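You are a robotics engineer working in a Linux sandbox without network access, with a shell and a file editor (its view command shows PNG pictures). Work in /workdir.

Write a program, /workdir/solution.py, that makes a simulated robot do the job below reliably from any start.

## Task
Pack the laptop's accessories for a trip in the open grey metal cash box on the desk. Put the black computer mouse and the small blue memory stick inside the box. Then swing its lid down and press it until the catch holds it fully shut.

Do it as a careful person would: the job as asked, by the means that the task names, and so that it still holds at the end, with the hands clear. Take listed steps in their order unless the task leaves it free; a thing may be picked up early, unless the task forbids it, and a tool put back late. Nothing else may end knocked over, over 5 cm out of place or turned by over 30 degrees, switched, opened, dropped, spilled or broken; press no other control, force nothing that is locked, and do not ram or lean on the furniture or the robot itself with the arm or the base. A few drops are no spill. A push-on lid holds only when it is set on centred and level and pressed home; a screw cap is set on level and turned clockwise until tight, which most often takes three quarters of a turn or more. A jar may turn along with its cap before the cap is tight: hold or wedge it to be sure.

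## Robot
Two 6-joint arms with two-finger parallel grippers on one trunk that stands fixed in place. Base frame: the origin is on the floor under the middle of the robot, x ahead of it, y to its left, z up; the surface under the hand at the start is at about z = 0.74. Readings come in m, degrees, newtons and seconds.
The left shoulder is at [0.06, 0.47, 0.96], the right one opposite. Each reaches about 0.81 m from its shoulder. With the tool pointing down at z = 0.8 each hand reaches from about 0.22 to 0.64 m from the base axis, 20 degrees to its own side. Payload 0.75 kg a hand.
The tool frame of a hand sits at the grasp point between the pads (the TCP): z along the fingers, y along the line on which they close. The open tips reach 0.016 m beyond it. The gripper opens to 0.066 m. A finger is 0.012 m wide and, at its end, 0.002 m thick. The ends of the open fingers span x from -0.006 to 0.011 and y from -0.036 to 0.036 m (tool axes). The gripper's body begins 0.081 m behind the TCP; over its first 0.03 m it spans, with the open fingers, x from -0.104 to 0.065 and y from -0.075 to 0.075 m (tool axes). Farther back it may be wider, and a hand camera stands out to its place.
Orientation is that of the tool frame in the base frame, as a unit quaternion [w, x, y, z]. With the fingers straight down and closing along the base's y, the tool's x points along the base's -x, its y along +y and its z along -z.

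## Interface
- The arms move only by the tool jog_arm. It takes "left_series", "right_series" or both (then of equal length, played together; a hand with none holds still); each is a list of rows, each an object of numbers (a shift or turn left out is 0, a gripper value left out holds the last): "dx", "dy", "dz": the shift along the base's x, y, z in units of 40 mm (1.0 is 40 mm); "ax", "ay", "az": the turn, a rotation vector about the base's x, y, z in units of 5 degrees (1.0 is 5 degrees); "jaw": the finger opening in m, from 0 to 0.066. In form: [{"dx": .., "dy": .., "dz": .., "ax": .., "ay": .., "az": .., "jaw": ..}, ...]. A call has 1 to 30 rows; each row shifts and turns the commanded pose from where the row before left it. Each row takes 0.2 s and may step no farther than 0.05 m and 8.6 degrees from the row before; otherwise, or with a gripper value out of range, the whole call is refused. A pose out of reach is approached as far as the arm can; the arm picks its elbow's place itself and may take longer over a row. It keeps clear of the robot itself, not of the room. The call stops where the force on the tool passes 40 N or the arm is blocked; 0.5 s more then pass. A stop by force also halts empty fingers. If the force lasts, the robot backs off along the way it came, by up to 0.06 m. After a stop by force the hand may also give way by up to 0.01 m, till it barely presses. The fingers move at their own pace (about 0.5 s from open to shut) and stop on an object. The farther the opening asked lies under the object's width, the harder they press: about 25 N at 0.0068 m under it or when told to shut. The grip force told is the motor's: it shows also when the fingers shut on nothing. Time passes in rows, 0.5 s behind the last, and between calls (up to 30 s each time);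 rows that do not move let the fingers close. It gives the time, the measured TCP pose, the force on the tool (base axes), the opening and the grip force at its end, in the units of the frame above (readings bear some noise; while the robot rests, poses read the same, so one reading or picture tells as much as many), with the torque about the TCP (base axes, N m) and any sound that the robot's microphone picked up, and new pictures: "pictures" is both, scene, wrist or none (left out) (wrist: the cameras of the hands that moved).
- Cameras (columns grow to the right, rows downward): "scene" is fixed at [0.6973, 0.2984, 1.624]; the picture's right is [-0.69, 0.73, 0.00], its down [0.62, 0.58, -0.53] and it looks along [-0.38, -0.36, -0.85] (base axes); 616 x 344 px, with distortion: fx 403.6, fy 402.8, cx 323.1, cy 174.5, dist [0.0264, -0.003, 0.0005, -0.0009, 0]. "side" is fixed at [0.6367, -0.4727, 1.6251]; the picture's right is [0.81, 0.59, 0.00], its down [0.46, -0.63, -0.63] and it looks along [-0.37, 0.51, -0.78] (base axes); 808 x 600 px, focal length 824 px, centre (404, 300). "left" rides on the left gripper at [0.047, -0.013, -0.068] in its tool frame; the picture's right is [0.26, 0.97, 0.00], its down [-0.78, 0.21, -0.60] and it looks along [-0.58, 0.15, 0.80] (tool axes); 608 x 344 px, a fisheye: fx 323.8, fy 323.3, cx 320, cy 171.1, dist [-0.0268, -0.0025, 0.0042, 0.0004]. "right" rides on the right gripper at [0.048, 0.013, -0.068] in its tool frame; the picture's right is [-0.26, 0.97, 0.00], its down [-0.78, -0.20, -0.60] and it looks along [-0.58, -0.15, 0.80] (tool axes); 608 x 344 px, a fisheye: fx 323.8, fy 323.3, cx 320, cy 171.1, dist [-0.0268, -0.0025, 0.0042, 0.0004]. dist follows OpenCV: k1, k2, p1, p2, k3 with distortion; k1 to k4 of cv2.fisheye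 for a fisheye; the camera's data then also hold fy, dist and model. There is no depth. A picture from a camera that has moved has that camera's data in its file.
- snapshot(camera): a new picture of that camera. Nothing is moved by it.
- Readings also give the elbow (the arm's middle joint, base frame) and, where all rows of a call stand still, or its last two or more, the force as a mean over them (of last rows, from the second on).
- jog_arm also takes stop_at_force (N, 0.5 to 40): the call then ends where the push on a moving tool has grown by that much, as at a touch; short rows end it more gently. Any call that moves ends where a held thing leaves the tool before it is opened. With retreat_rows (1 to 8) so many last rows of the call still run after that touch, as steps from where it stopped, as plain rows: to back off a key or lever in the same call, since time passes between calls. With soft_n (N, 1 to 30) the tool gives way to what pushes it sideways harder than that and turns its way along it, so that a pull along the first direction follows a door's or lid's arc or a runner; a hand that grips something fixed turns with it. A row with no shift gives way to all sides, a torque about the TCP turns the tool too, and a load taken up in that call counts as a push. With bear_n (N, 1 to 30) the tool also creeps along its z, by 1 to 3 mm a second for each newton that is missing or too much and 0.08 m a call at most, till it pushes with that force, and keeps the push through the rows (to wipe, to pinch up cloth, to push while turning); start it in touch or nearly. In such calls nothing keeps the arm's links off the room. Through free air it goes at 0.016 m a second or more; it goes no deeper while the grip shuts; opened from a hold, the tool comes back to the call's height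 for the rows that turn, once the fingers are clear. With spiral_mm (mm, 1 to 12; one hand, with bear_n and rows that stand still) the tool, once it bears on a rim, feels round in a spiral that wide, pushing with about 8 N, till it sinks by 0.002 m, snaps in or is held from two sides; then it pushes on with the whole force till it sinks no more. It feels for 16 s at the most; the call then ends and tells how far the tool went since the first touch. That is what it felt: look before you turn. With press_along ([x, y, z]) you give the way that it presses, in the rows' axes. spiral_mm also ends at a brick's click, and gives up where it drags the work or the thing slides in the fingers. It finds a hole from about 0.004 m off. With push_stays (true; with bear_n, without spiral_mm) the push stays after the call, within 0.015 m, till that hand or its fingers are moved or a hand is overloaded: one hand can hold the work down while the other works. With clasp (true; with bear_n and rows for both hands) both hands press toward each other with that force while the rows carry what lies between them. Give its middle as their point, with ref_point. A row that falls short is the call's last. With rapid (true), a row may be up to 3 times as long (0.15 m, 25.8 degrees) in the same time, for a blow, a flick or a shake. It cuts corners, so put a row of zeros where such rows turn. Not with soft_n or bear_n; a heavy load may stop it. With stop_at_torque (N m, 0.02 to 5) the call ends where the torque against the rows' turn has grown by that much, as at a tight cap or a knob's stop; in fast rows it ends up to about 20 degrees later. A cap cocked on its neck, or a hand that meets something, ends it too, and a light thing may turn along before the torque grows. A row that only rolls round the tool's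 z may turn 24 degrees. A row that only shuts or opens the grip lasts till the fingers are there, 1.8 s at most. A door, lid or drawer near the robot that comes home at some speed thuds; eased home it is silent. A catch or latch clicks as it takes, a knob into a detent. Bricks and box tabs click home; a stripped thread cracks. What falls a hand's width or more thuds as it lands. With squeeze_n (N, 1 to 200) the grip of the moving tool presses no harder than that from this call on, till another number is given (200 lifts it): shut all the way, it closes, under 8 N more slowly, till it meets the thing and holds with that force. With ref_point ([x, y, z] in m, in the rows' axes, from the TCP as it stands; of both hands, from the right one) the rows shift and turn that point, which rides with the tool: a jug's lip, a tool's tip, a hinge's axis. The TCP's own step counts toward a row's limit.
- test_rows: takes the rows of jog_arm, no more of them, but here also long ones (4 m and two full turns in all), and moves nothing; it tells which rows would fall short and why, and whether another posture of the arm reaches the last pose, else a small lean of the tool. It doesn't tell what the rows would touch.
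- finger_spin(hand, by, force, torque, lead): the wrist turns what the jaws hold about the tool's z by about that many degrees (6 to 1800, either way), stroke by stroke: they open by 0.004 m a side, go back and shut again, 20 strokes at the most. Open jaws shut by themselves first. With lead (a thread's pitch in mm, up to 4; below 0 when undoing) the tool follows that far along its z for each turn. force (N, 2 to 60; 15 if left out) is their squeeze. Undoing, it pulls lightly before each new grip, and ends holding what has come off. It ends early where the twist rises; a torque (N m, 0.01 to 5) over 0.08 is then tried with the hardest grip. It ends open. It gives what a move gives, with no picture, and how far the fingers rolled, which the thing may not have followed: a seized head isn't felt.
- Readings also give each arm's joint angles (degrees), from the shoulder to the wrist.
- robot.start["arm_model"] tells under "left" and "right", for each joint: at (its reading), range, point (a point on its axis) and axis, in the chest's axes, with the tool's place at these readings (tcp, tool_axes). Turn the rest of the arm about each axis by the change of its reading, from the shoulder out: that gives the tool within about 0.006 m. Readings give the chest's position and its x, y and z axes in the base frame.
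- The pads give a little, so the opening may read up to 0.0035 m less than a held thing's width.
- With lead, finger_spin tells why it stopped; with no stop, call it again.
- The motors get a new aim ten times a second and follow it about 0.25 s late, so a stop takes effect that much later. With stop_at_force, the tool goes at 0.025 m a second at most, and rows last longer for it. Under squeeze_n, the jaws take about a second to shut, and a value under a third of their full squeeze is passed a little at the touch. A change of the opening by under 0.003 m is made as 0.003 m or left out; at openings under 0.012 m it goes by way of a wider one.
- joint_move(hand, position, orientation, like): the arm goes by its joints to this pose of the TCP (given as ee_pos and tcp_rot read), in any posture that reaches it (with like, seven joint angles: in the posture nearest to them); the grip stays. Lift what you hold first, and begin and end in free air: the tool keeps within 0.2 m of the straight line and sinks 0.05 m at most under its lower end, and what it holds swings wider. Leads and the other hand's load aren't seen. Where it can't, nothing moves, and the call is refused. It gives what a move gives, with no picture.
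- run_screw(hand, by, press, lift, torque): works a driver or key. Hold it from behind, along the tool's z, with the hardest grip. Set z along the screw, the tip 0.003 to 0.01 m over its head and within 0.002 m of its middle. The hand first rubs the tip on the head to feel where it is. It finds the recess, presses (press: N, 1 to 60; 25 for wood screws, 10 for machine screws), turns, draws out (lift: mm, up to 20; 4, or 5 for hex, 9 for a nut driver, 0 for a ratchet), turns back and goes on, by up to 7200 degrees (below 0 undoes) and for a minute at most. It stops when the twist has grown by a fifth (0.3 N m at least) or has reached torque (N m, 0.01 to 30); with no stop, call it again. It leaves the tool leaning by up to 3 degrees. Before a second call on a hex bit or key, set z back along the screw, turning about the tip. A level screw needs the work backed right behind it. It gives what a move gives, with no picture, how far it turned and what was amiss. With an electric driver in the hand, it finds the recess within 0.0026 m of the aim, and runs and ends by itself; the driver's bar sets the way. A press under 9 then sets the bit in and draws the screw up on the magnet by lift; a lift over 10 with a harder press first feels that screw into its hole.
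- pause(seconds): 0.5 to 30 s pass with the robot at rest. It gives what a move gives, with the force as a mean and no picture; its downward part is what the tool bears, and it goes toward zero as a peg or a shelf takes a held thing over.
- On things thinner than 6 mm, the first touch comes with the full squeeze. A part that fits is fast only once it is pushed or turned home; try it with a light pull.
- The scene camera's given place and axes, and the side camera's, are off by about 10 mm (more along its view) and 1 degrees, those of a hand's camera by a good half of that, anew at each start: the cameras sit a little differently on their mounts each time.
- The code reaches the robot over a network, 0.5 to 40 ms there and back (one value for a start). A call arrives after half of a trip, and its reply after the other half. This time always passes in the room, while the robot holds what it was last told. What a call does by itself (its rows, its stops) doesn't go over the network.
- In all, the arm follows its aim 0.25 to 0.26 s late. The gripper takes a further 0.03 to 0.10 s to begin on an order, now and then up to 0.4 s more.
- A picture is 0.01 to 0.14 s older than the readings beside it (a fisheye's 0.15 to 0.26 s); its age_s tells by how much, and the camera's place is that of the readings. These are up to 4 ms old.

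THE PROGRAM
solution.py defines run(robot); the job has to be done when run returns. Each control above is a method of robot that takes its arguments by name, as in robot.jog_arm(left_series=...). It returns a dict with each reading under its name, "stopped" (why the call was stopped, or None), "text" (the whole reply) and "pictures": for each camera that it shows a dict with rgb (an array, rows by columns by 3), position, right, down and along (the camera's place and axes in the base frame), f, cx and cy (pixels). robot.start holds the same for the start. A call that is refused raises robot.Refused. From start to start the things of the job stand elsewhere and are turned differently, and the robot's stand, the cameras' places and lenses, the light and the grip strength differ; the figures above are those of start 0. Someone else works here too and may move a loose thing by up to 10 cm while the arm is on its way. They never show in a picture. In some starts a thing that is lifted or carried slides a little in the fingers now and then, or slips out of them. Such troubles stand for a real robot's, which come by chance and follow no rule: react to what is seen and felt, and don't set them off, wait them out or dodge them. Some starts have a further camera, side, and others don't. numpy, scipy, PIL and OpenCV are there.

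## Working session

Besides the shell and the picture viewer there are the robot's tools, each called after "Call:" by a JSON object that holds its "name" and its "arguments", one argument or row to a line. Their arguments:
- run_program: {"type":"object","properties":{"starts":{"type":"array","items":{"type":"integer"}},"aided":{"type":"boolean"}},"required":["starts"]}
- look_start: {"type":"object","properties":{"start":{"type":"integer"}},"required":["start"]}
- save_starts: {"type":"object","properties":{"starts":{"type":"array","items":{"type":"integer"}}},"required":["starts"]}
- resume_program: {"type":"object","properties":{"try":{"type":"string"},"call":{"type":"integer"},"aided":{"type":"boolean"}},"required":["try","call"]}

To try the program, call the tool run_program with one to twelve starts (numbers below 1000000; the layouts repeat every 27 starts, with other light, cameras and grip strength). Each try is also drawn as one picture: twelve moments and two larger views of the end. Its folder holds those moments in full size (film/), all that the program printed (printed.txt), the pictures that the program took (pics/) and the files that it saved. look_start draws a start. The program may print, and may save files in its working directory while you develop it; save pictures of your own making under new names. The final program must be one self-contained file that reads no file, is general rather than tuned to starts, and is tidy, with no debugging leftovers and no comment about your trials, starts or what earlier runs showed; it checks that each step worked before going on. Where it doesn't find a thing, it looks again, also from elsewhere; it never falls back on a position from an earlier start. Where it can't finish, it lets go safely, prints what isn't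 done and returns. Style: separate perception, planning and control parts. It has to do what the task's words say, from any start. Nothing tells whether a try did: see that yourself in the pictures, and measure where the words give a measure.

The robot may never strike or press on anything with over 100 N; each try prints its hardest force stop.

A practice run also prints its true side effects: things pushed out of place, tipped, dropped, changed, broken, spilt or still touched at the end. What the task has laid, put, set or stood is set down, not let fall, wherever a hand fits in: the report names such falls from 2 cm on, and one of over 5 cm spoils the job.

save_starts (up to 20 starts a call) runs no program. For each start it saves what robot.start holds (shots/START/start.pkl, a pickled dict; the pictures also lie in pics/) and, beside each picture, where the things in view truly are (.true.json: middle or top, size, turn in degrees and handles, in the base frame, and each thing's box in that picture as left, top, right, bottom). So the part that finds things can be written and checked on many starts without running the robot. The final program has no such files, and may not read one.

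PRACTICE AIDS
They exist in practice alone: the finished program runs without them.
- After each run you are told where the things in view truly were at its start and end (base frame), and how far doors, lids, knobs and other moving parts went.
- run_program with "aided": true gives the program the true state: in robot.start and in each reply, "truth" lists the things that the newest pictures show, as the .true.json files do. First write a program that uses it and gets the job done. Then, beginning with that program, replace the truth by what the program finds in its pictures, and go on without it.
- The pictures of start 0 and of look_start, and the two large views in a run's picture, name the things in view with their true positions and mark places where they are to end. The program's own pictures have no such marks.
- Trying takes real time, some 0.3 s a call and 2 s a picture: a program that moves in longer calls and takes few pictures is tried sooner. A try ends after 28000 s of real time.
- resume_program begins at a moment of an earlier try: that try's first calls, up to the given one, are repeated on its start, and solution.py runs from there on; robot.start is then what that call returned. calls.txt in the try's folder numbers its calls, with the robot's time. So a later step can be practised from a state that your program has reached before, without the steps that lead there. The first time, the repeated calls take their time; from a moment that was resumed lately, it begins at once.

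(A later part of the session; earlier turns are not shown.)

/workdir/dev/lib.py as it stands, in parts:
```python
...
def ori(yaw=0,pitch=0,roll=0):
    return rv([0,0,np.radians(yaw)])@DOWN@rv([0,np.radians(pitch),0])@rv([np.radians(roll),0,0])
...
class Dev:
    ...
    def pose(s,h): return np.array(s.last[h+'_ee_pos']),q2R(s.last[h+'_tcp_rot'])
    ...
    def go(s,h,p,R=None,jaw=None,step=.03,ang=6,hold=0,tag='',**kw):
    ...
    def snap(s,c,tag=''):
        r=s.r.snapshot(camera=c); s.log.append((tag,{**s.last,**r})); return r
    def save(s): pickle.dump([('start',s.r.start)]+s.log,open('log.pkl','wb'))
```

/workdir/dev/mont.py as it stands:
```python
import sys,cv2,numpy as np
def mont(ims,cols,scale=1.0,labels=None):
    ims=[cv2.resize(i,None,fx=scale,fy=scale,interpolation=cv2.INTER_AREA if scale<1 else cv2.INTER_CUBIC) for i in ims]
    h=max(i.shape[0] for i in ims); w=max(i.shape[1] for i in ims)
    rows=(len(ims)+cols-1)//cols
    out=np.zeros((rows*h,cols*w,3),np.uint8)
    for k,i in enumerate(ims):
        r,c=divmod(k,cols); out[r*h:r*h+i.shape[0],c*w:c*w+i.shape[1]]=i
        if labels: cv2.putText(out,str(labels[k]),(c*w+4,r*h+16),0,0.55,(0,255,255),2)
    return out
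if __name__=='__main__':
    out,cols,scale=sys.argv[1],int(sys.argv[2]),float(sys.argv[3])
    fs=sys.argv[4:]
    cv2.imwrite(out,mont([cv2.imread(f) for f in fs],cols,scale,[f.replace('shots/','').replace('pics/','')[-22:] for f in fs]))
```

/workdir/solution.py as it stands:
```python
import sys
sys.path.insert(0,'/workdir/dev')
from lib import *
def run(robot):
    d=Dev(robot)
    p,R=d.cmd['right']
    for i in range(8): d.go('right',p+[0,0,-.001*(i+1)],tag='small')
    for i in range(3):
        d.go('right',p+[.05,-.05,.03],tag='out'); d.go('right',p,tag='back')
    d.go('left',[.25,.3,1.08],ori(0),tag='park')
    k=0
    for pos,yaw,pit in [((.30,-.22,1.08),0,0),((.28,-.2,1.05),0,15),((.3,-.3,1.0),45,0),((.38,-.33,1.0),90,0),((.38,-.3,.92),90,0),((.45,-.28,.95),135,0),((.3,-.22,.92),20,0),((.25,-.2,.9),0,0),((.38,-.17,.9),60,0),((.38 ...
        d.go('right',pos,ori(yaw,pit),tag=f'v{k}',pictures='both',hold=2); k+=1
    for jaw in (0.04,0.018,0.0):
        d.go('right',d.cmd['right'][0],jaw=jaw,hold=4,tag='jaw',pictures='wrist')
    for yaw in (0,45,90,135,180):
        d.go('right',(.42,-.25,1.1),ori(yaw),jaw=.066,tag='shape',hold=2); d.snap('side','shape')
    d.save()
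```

Call:
{"name": "run_program", "arguments": {
  "starts": [0],
  "aided": true
}}

```text
start 0: the program ran to its end; ended at 58 s after 38 calls; force stops 0; side effects: none; picture: runs/004_start0/film.png
truly, at the start (base frame, m): computer mouse middle [0.542, 0.091, 0.757], turned 85.0 degrees; cash box top [0.389, -0.156, 0.744], turned -18.0 degrees; memory stick middle [0.235, 0.067, 0.744], turned 132.0 degrees; cash box lid middle [0.43, -0.032, 0.874], turned to 105.0 degrees (shut 0.0, open 105.0); cash box middle [0.389, -0.156, 0.766], turned -18.0 degrees; laptop enter key middle [0.457, 0.242, 0.757], slid to -0.0 (shut 0.0, open 0.001); laptop period key middle [0.434, 0.288, 0.757], slid to -0.0 (shut 0.0, open 0.001); laptop delete key middle [0.502, 0.238, 0.757], slid to -0.0 (shut 0.0, open 0.001); laptop semicolon key middle [0.457, 0.277, 0.757], slid to -0.0 (shut 0.0, open 0.001)
truly, at the end (base frame, m): computer mouse middle [0.542, 0.091, 0.757], turned 85.0 degrees; cash box top [0.389, -0.156, 0.744], turned -18.0 degrees; memory stick middle [0.235, 0.067, 0.744], turned 132.0 degrees; cash box lid middle [0.43, -0.032, 0.874], turned to 105.0 degrees (shut 0.0, open 105.0); cash box middle [0.389, -0.156, 0.766], turned -18.0 degrees; laptop space bar middle [0.411, 0.378, 0.757], slid to -0.0 (shut 0.0, open 0.001); laptop period key middle [0.434, 0.288, 0.757], slid to -0.0 (shut 0.0, open 0.001); laptop comma key middle [0.434, 0.311, 0.757], slid to -0.0 (shut 0.0, open 0.001); laptop m key middle [0.434, 0.333, 0.757], slid to -0.0 (shut 0.0, open 0.001); laptop n key middle [0.434, 0.356, 0.757], slid to -0.0 (shut 0.0, open 0.001); laptop b key middle [0.434, 0.378, 0.757], slid to -0.0 (shut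 0.0, open 0.001); laptop l key middle [0.457, 0.299, 0.757], slid to -0.0 (shut 0.0, open 0.001); laptop semicolon key middle [0.457, 0.277, 0.757], slid to -0.0 (shut 0.0, open 0.001); laptop middle [0.432, 0.36, 0.748], turned -90.0 degrees; laptop k key middle [0.457, 0.322, 0.757], slid to -0.0 (shut 0.0, open 0.001); laptop v key middle [0.434, 0.401, 0.757], slid to -0.0 (shut 0.0, open 0.001)
truly, parts that move: cash box lid turns from 0 (shut) to 105 (open) degrees: 105 at the start, 105 to 105 on the way, 105 at the end; laptop enter key slides from 0 (shut) to 1 (open) mm: -0 at the start, -0 to -0 on the way, -0 at the end; laptop period key slides from 0 (shut) to 1 (open) mm: -0 at the start, -0 to -0 on the way, -0 at the end; laptop delete key slides from 0 (shut) to 1 (open) mm: -0 at the start, -0 to -0 on the way, -0 at the end; laptop semicolon key slides from 0 (shut) to 1 (open) mm: -0 at the start, -0 to -0 on the way, -0 at the end; laptop space bar slides from 0 (shut) to 1 (open) mm: -0 at the start, -0 to -0 on the way, -0 at the end; laptop comma key slides from 0 (shut) to 1 (open) mm: -0 at the start, -0 to -0 on the way, -0 at the end; laptop m key slides from 0 (shut) to 1 (open) mm: -0 at the start, -0 to -0 on the way, -0 at the end
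, 6.8] w 0.066 0.1 None
small right t 5.2 err [0.4 0.9 2. ] [0. 0. 0.] F [4.8, 4.6, 6.8] w 0.066 0.1 None
small right t 5.9 err [0.4 0.9 2.8] [-0.  -0.1  0. ] F [4.5, 4.5, 4.9] w 0.066 0.1 None
out right t 7.0 err [-2.2  1.   2.9] [ 0.2 -0.2  0.1] F [-12.7, -8.8, -10.6] w 0.066 0.0 None
back right t 8.1 err [ 2.6 -1.2  2.7] [-0.1  0.   0. ] F [5.1, 5.2, 6.5] w 0.066 0.1 None
out right t 9.3 err [-2.5  2.   2. ] [ 0.2 -0.1  0.1] F [-11.5, -8.8, -10.0] w 0.066 0.1 None
back right t 10.4 err [ 1.4 -0.2  0.4] [-0.2 -0.   0. ] F [6.8, 5.9, 6.0] w 0.066 0.1 None
out right t 11.5 err [-2.3  1.6 -1.5] [0.  0.1 0.1] F [-10.4, -6.7, -9.2] w 0.066 0.0 None
back right t 12.7 err [ 2.5 -0.7  2.2] [-0.1  0.   0. ] F [4.5, 5.0, 6.3] w 0.066 0.0 None
park left t 15.2 err [ 1.6 -1.3  4.2] [-0.3  0.2  0.2] F [7.5, -8.4, 5.0] w 0.066 0.1 None
v0 right t 16.5 err [ 0.5  2.6 -2.4] [-0.6  0.5  0.2] F [10.3, 11.5, 6.9] w 0.066 0.1 None
v1 right t 18.1 err [-2.1  0.3  3.4] [-0.1 -0.5  0. ] F [-10.7, -9.4, -7.9] w 0.066 0.1 None
v2 right t 20.6 err [-1.   1.  -0.5] [0.1 1.6 0. ] F [10.4, 8.7, 3.8] w 0.066 0.0 None
v3 right t 23.2 err [-4.  -1.3  2.5] [0.4 1.4 0. ] F [-9.9, -3.5, -4.6] w 0.066 0.0 None
v4 right t 24.7 err [-0.4 -0.8  6.4] [ 0.6  1.1 -0.2] F [3.4, 0.0, 7.0] w 0.066 0.0 None
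v5 right t 27.3 err [-2.2 -1.1  0.3] [-0.5  1.6 -0.2] F [-15.1, -6.1, -3.3] w 0.066 0.1 None
v6 right t 32.2 err [-0.9 -3.7 -4.5] [-0.3  1.1  0. ] F [11.4, 9.5, -0.2] w 0.066 0.1 None
v7 right t 34.0 err [-1.4 -3.4 -3.2] [-0.8  0.3  0.3] F [8.4, 11.0, -2.0] w 0.066 0.0 None
v8 right t 36.9 err [-3.3 -2.2 -0.2] [0.5 1.  0.1] F [-11.9, -9.9, -2.1] w 0.066 0.0 None
v9 right t 39.2 err [  1.4   2.3 -12.1] [-0.3  2.5  0.2] F [-0.4, 0.2, -8.6] w 0.066 0.1 None
jaw right t 41.0 err [  1.7   2.4 -11.3] [-0.2  2.6  0.1] F [0.3, 0.5, -7.6] w 0.04 0.1 None
jaw right t 43.1 err [  1.8   2.1 -10.5] [-0.1  2.3  0. ] F [2.6, 3.3, -4.6] w 0.018 0.0 None
jaw right t 44.9 err [ 1.3  1.9 -9.1] [0.  2.3 0. ] F [11.2, 7.7, 4.2] w 0.0 19.3 None
shape right t 47.8 err [-0.6  1.   1.6] [0.3 0.1 0.3] F [-15.7, -8.8, -11.9] w 0.0656 0.0 None
shape right t 50.4 err [-0.5  0.3  0.2] [ 0.7  0.8 -0.2] F [-2.1, -0.7, 1.1] w 0.0656 0.0 None
shape right t 53.0 err [-0.4 -0.2  0.6] [ 0.2  1.5 -0.2] F [-14.0, -9.8, -9.7] w 0.0656 0.0 None
shape right t 55.5 err [ 0.2 -0.9  0.9] [-0.4  1.9 -0.3] F [-14.8, -9.9, -11.8] w 0.0656 0.0 None
shape right t 58.1 err [ 0.2 -1.4  0.9] [-1.1  1.5 -0.2] F [-15.7, -9.4, -9.6] w 0.0656 0.1 None
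```

```bash
cd /workdir; R=runs/004_start0; head -8 $R/printed.txt; ls $R/pics | grep png | tr '\n' ' '; python3 dev/mont.py /tmp/a.png 3 1 $(ls $R/pics/*right.png | tail -n +2 | head -13 | sed '2d'); python3 - <<'E'
import cv2,glob,sys
sys.path.insert(0,'dev')
from mont import mont
fs=sorted(glob.glob('runs/004_start0/pics/*side.png'))[-5:]
cv2.imwrite('/tmp/b.png',mont([cv2.imread(f) for f in fs[:4]],2,1.0))
E
```

```text
small right t 0.8 err [0.  0.1 1.1] [0. 0. 0.] F [-0.1, -1.1, -0.1] w 0.066 0.0 None
small right t 1.5 err [0. 0. 2.] [0. 0. 0.] F [1.2, 2.0, 4.2] w 0.066 0.1 None
small right t 2.2 err [0.2 0.3 2.7] [0. 0. 0.] F [3.7, 4.9, 7.2] w 0.066 0.0 None
small right t 3.0 err [0.5 0.5 2.6] [0. 0. 0.] F [3.7, 4.6, 7.1] w 0.066 0.1 None
small right t 3.7 err [0.3 0.3 1.7] [-0.1  0.   0. ] F [5.4, 5.6, 6.9] w 0.066 0.2 None
small right t 4.4 err [0.3 0.2 2.6] [-0.1  0.   0. ] F [5.0, 5.5, 6.8] w 0.066 0.1 None
small right t 5.2 err [0.4 0.9 2. ] [0. 0. 0.] F [4.8, 4.6, 6.8] w 0.066 0.1 None
small right t 5.9 err [0.4 0.9 2.8] [-0.  -0.1  0. ] F [4.5, 4.5, 4.9] w 0.066 0.1 None
000_left.png 000_right.png 000_scene.png 000_side.png 018_right.png 018_scene.png 019_right.png 019_scene.png 020_right.png 020_scene.png 021_right.png 021_scene.png 022_right.png 022_scene.png 023_right.png 023_scene.png 024_right.png 024_scene.png 025_right.png 025_scene.png 026_right.png 026_scene.png 027_right.png 027_scene.png 028_right.png 029_right.png 030_right.png 033_side.png 036_side.png 038_side.png 041_side.png 043_side.png 
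```

View /tmp/a.png

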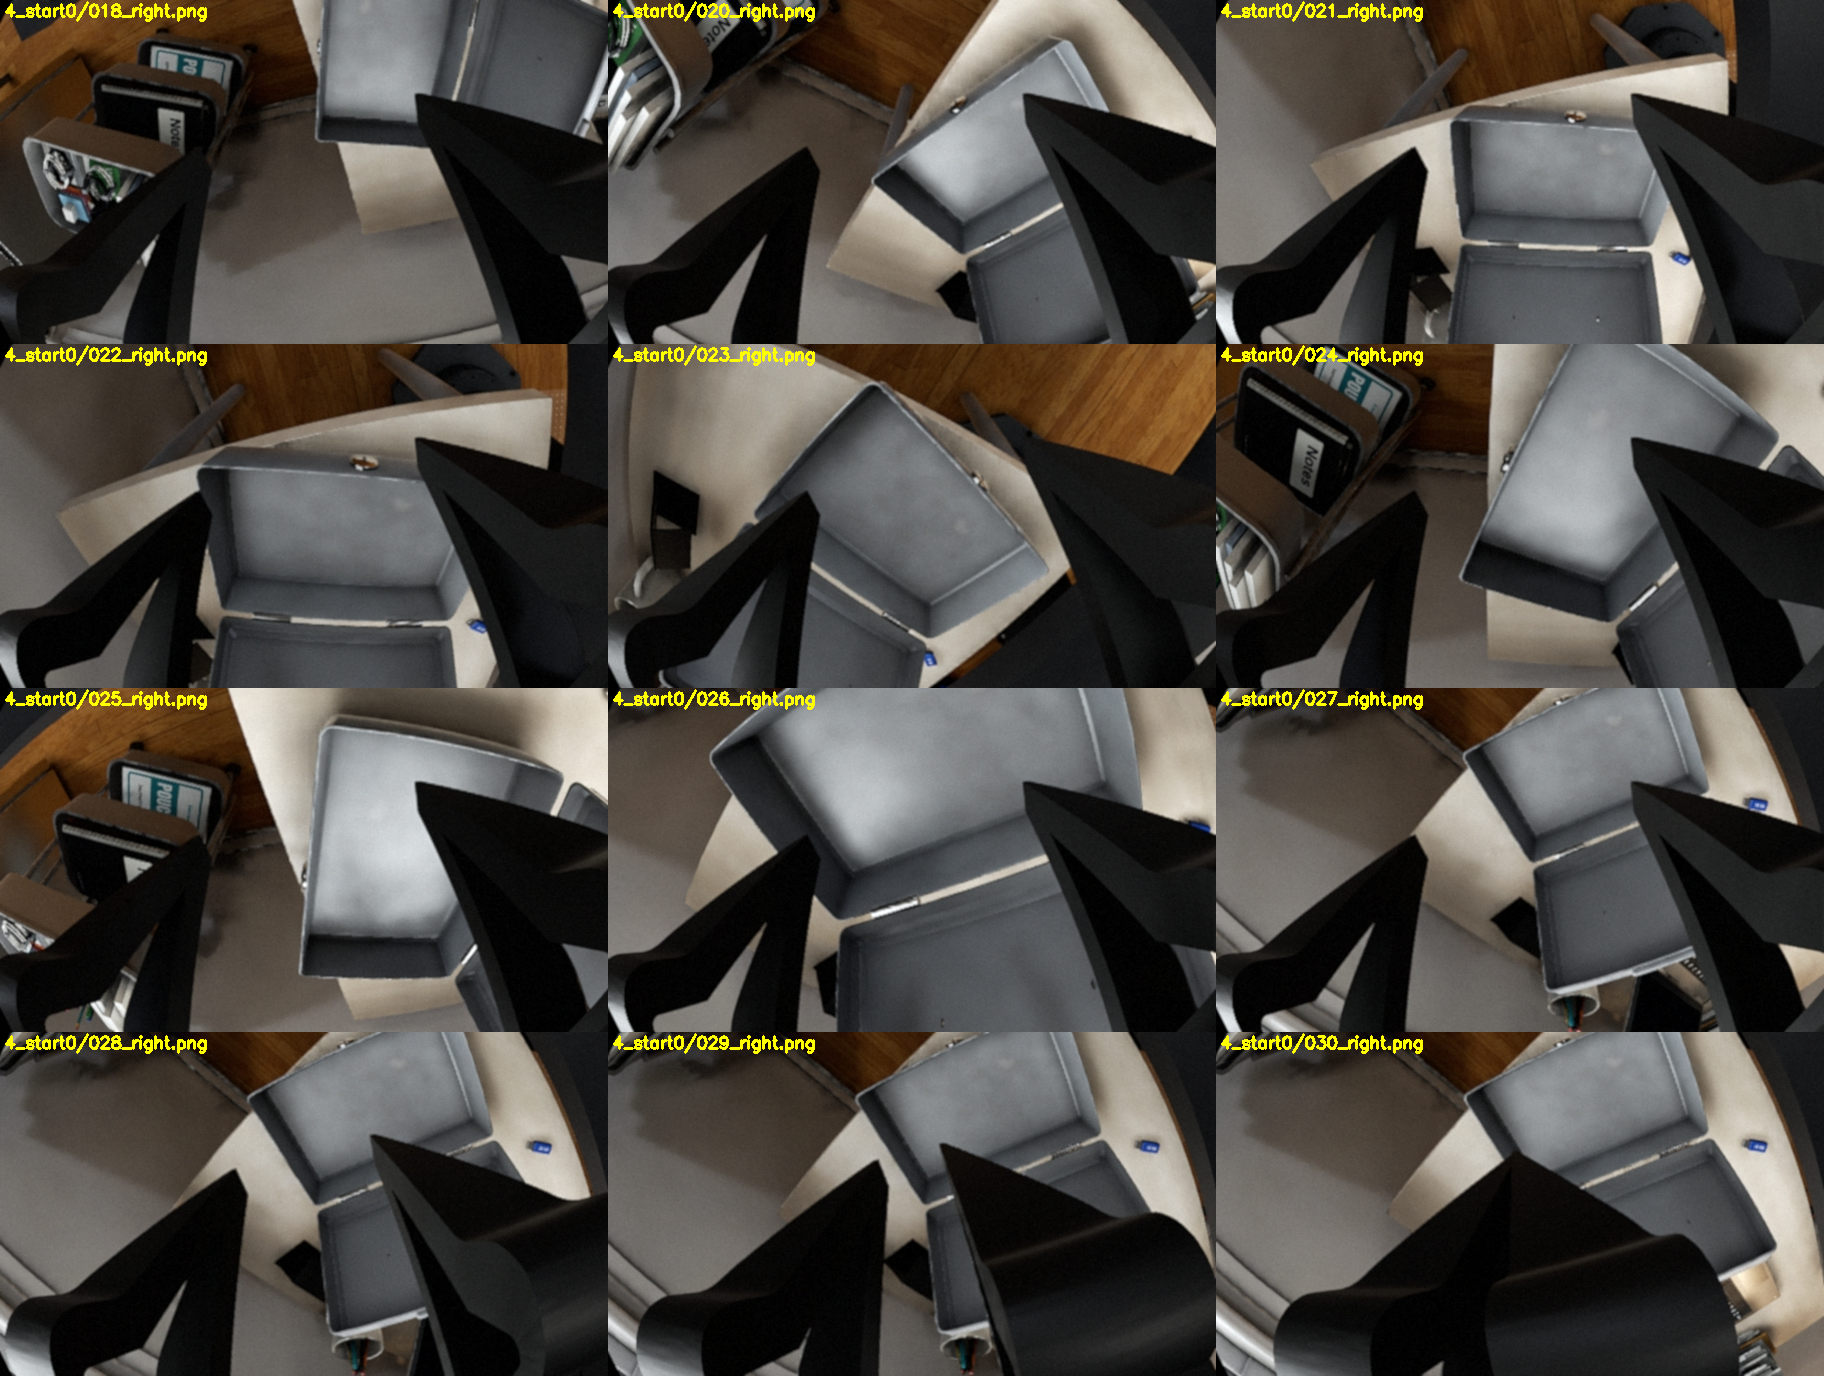

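View /tmp/b.png

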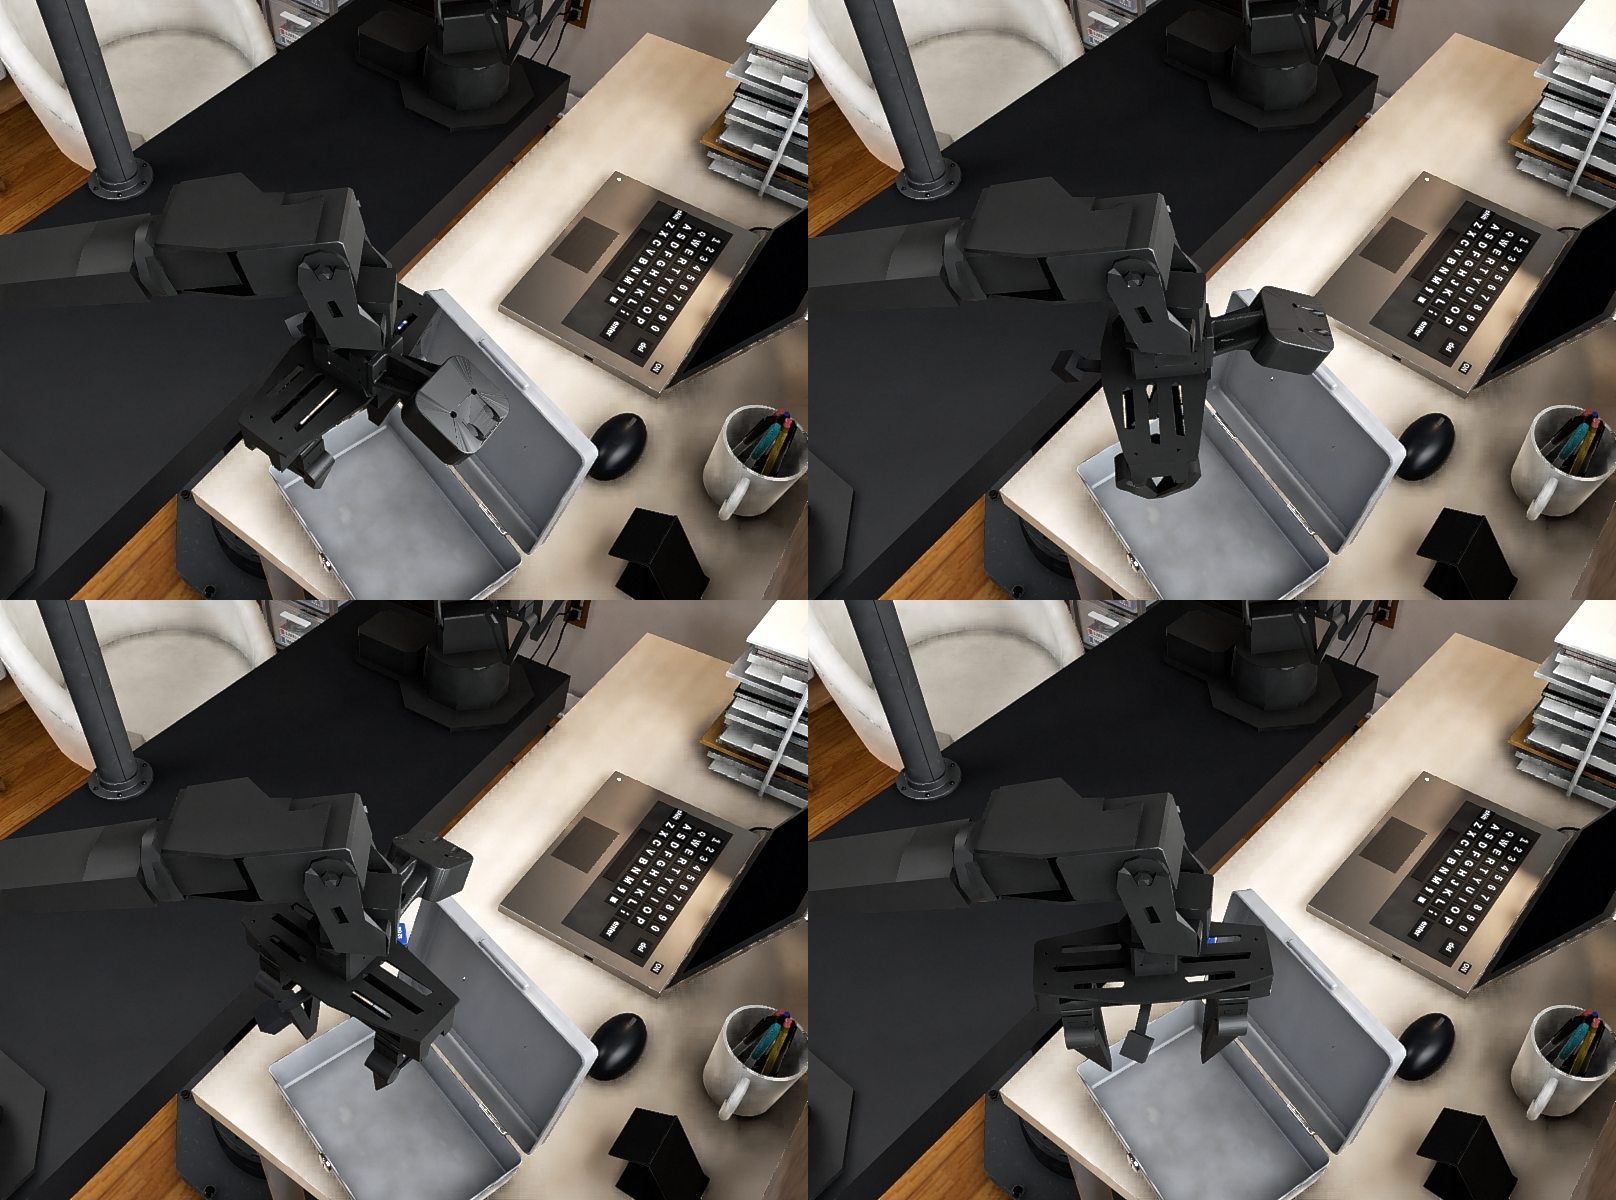

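```bash
cd /workdir
python3 - <<'E'
import cv2,json,sys,numpy as np
sys.path.insert(0,'dev')
from mont import mont
ims=[]
for s,c in [(12,'side'),(8,'side'),(7,'scene'),(13,'side'),(22,'side'),(10,'scene')]:
    T=json.load(open(f'shots/{s}/pics/000_{c}.true.json'))['things']
    b=np.array([t['box'] for t in T if 'cash' in t['name'] and 'box' in t])
    x0,y0=np.maximum(b[:,:2].min(0)-10,0); x1,y1=b[:,2:].max(0)+10
    im=cv2.imread(f'shots/{s}/pics/000_{c}.png')[y0:y1,x0:x1]
    k=600/max(im.shape[:2]); ims.append(cv2.resize(im,None,fx=k,fy=k,interpolation=cv2.INTER_CUBIC))
cv2.imwrite('/tmp/a.png',mont(ims,3))
E
```

```text
(no output)
```

View /tmp/a.png

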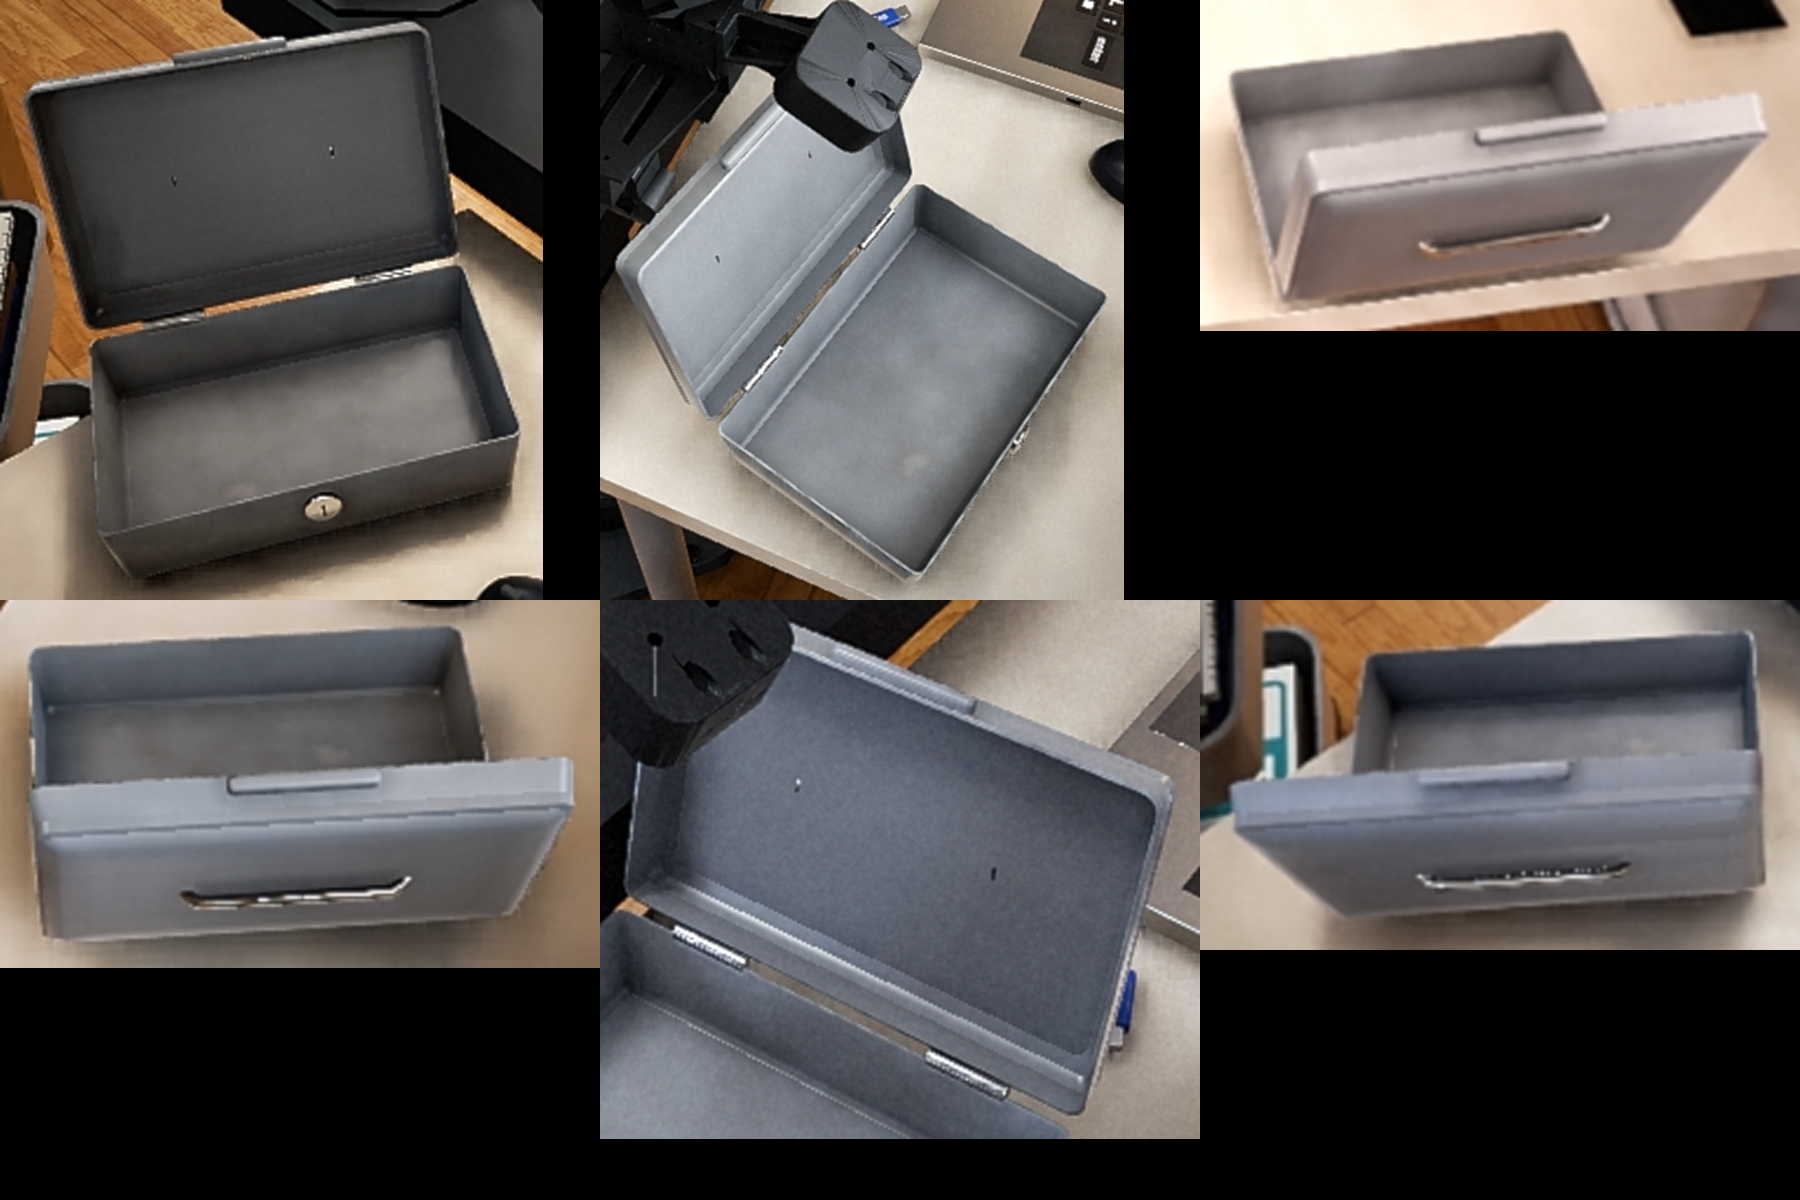

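```bash
cd /workdir; cat > solution.py <<'E'
import sys
sys.path.insert(0,'/workdir/dev')
from lib import *
def lid(r): 
    for t in r['truth']:
        if t['name']=='cash box lid': return t
def run(robot):
    d=Dev(robot)
    L=lid(robot.start); piv=np.array(L['pivot']); u=-np.array(L['axis']); Z=np.array([0,0,1.]); v=np.cross(Z,u)
    P=lambda th,r,h: piv+r*(-v*np.cos(np.radians(th))+Z*np.sin(np.radians(th)))+h*(v*np.sin(np.radians(th))+Z*np.cos(np.radians(th)))+Z*.016
    d.go('left',[.25,.3,1.08],ori(0),tag='park')
    p=P(105,.135,.07)
    d.go('right',[p[0],p[1],1.08],ori(5),jaw=0,tag='above')
    d.go('right',p,tag='behind',pictures='both')
    for th in (105,95,88,80,72,64,56,48,40,30,20,10,5):
        r=d.go('right',P(th,.135,.035),tag=f'th{th}',step=.01,pictures='scene')
        print('   lid',lid(r)['now'],[ (k,r[k]) for k in r if 'sound' in k or 'mic' in k])
    for i in range(8):
        r=d.go('right',d.cmd['right'][0]-[0,0,.006],tag=f'press',step=.003,pictures='scene',hold=2)
        print('   lid',lid(r)['now'],[ (k,r[k]) for k in r if 'sound' in k or 'mic' in k])
        if r['stopped']: break
    r=d.go('right',d.pose('right')[0]+[0,0,.1],tag='up',pictures='both')
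    print('   lid',lid(r)['now']); d.snap('side')
    d.save()
E
```

```text
(no output)
```

Call:
{"name": "run_program", "arguments": {
  "starts": [3],
  "aided": true
}}

```text
start 3: the program ran to its end; ended at 33 s after 26 calls; force stops 0; side effects: none; picture: runs/005_start3/film.png
truly, at the start (base frame, m): computer mouse middle [0.397, 0.119, 0.757], turned -83.0 degrees; cash box top [0.345, -0.083, 0.744], turned -175.0 degrees; memory stick middle [0.227, 0.134, 0.744], turned -31.0 degrees; cash box lid middle [0.355, -0.213, 0.874], turned to 105.0 degrees (shut 0.0, open 105.0); cash box middle [0.345, -0.083, 0.766], turned -175.0 degrees; laptop enter key middle [0.457, 0.242, 0.757], slid to -0.0 (shut 0.0, open 0.001); laptop period key middle [0.434, 0.288, 0.757], slid to -0.0 (shut 0.0, open 0.001); laptop semicolon key middle [0.457, 0.277, 0.757], slid to -0.0 (shut 0.0, open 0.001); laptop delete key middle [0.502, 0.238, 0.757], slid to -0.0 (shut 0.0, open 0.001); laptop comma key middle [0.434, 0.311, 0.757], slid to -0.0 (shut 0.0, open 0.001); laptop p key middle [0.479, 0.277, 0.757], slid to -0.0 (shut 0.0, open 0.001); laptop l key middle [0.457, 0.299, 0.757], slid to -0.0 (shut 0.0, open 0.001); laptop power button middle [0.532, 0.22, 0.757], slid to -0.0 (shut 0.0, open 0.001); laptop zero key middle [0.502, 0.277, 0.757], slid to -0.0 (shut 0.0, open 0.001); laptop o key middle [0.479, 0.299, 0.757], slid to -0.0 (shut 0.0, open 0.001); laptop m key middle [0.434, 0.333, 0.757], slid to -0.0 (shut 0.0, open 0.001)
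truly, at the end (base frame, m): computer mouse middle [0.397, 0.119, 0.757], turned -83.0 degrees; cash box top [0.345, -0.083, 0.744], turned -175.0 degrees; memory stick middle [0.227, 0.134, 0.744], turned -31.0 degrees; cash box lid middle [0.345, -0.081, 0.816], turned to -0.0 degrees (shut 0.0, open 105.0); cash box middle [0.345, -0.083, 0.766], turned -175.0 degrees; phone stand middle [0.649, -0.025, 0.783], turned -90.0 degrees; laptop enter key middle [0.457, 0.242, 0.757], slid to -0.0 (shut 0.0, open 0.001); laptop delete key middle [0.502, 0.238, 0.757], slid to -0.0 (shut 0.0, open 0.001); laptop power button middle [0.532, 0.22, 0.757], slid to -0.0 (shut 0.0, open 0.001); laptop space bar middle [0.411, 0.378, 0.757], slid to -0.0 (shut 0.0, open 0.001); laptop period key middle [0.434, 0.288, 0.757], slid to -0.0 (shut 0.0, open 0.001); laptop comma key middle [0.434, 0.311, 0.757], slid to -0.0 (shut 0.0, open 0.001); laptop m key middle [0.434, 0.333, 0.757], slid to -0.0 (shut 0.0, open 0.001); ballpoint pen middle [0.661, 0.129, 0.818], turned 15.0 degrees; laptop semicolon key middle [0.457, 0.277, 0.757], slid to -0.0 (shut 0.0, open 0.001); laptop n key middle [0.434, 0.356, 0.757], slid to -0.0 (shut 0.0, open 0.001)
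truly, parts that move: cash box lid turns from 0 (shut) to 105 (open) degrees: 105 at the start, -0 to 105 on the way, -0 at the end; laptop enter key slides from 0 (shut) to 1 (open) mm: -0 at the start, -0 to -0 on the way, -0 at the end; laptop period key slides from 0 (shut) to 1 (open) mm: -0 at the start, -0 to -0 on the way, -0 at the end; laptop semicolon key slides from 0 (shut) to 1 (open) mm: -0 at the start, -0 to -0 on the way, -0 at the end; laptop delete key slides from 0 (shut) to 1 (open) mm: -0 at the start, -0 to -0 on the way, -0 at the end; laptop comma key slides from 0 (shut) to 1 (open) mm: -0 at the start, -0 to -0 on the way, -0 at the end; laptop p key slides from 0 (shut) to 1 (open) mm: -0 at the start, -0 to -0 on the way, -0 at the end; laptop l key slides from 0 (shut) to 1 (open) mm: -0 at the start, -0 to -0 on the way, -0 at the end
, 8.8] w 0.0 25.5 None
behind right t 5.8 err [-1. -2.  6.] [ 0.8 -0.5 -0.1] F [3.6, 1.7, 6.2] w 0.0 25.1 None
th105 right t 7.1 err [-4.2 -5.7  2.7] [ 0.6 -0.2 -0.4] F [-11.7, -11.3, -1.7] w 0.0 24.7 None
   lid 103.0 []
th95 right t 8.3 err [-3.3 -4.7  1.3] [ 0.5 -0.2 -0.2] F [-11.3, -11.9, -5.5] w 0.0 24.9 None
   lid 94.9 []
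th88 right t 9.2 err [-2.8 -5.5  1.8] [ 0.5 -0.2 -0.2] F [-10.1, -12.2, -4.6] w 0.0 25.3 None
   lid 89.8 []
th80 right t 10.1 err [-3.2 -4.8  1.9] [ 0.5 -0.2 -0.2] F [-10.9, -11.9, -4.7] w 0.0 25.4 None
   lid 83.1 []
th72 right t 11.0 err [-2.6 -6.   2.1] [ 0.6 -0.1 -0.1] F [-11.2, -12.6, -4.3] w 0.0 25.9 None
   lid 76.9 []
th64 right t 12.0 err [-3.6 -5.   1.2] [ 0.6 -0.1 -0.1] F [-11.0, -14.9, -4.2] w 0.0 25.0 None
   lid 62.5 []
th56 right t 12.9 err [-3.1 -4.9  2.2] [ 0.5 -0.1 -0.1] F [-11.5, -14.6, -4.8] w 0.0 25.4 None
   lid -0.0 []
th48 right t 13.8 err [-2.6 -5.1  1.6] [ 0.5 -0.1 -0.1] F [-10.5, -14.6, -5.3] w 0.0 25.5 None
   lid -0.0 []
th40 right t 14.7 err [-4.6 -6.8  0.5] [-0.   0.2 -0.1] F [-11.3, -15.4, -1.6] w 0.0 25.2 None
   lid -0.0 []
th30 right t 15.8 err [-2.9 -6.2  0.8] [-0.   0.2 -0.1] F [-10.6, -15.7, -1.4] w 0.0 25.1 None
   lid -0.0 []
th20 right t 17.0 err [-4.  -6.6  0.2] [-0.1  0.2 -0.1] F [-11.3, -16.3, 0.0] w 0.0 25.5 None
   lid -0.0 []
th10 right t 18.1 err [-3.6 -7.8  0.6] [-0.1  0.2 -0.1] F [-11.4, -16.4, 0.7] w 0.0 25.6 None
   lid -0.0 []
th5 right t 19.0 err [-4.9 -7.2  1.3] [-0.1  0.2 -0.1] F [-10.1, -17.0, 1.9] w 0.0 25.3 None
   lid -0.0 []
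press right t 20.6 err [-3.4 -4.5  2.2] [ 0.3 -0.1 -0.1] F [-3.2, -5.2, 3.8] w 0.0 25.3 None
   lid -0.0 []
press right t 22.1 err [-2.8 -3.1  2.9] [ 0.5 -0.2 -0.1] F [-2.2, -3.5, 5.1] w 0.0 25.2 None
   lid -0.0 []
press right t 23.6 err [-2.3 -2.5  5.1] [ 0.6 -0.3 -0.1] F [3.1, 5.0, 6.0] w 0.0 25.3 None
   lid -0.0 []
press right t 25.1 err [-1.9 -2.3  5. ] [ 0.7 -0.4 -0.1] F [3.7, 4.2, 9.3] w 0.0 25.4 None
   lid -0.0 []
press right t 26.6 err [-1.8 -2.2 10.9] [ 0.7 -0.4 -0.1] F [4.2, 6.4, 16.5] w 0.0 25.2 None
   lid -0.0 []
press right t 28.2 err [-1.  -0.9 17. ] [ 1.2 -0.9 -0.2] F [2.2, 2.1, 20.3] w 0.0 25.4 None
   lid -0.0 []
press right t 29.7 err [-0.9 -0.8 22.9] [ 1.5 -1.  -0.2] F [2.1, 1.4, 26.0] w 0.0 25.4 None
   lid -0.0 []
press right t 31.2 err [-0.8 -0.7 28.9] [ 1.7 -1.2 -0.2] F [-3.3, -6.7, 32.7] w 0.0 25.9 None
   lid -0.0 []
up right t 32.8 err [ -3.5  -4.4 -19.2] [-1.5  1.  -0.1] F [-1.6, -2.4, -7.7] w 0.0 25.5 None
   lid -0.0
```

```bash
cd /workdir; python3 - <<'E'
import pickle
L=pickle.load(open('runs/005_start3/log.pkl','rb'))
for t,r in L:
    ex=[l for l in r['text'].split('\n') if not l.startswith(('left','right','chest','clock'))]
    if ex: print(t,ex,[k for k in r if not k.startswith(('left','right','chest','clock'))])
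E
ls runs/005_start3/pics/*.png | tr '\n' ' ' | sed 's/runs.005_start3.pics.//g'
```

```text
th56 ['heard: click'] ['stopped', 'text', 'heard', 'truth', 'pictures']
 ['taken'] ['stopped', 'text', 'truth', 'pictures', 'arm_model', 'heard', 'taken']
000_left.png 000_right.png 000_scene.png 000_side.png 003_right.png 003_scene.png 004_scene.png 005_scene.png 006_scene.png 007_scene.png 008_scene.png 009_scene.png 010_scene.png 011_scene.png 012_scene.png 013_scene.png 014_scene.png 015_scene.png 016_scene.png 017_scene.png 018_scene.png 019_scene.png 020_scene.png 021_scene.png 022_scene.png 023_scene.png 024_scene.png 025_right.png 025_scene.png 026_side.png 
```

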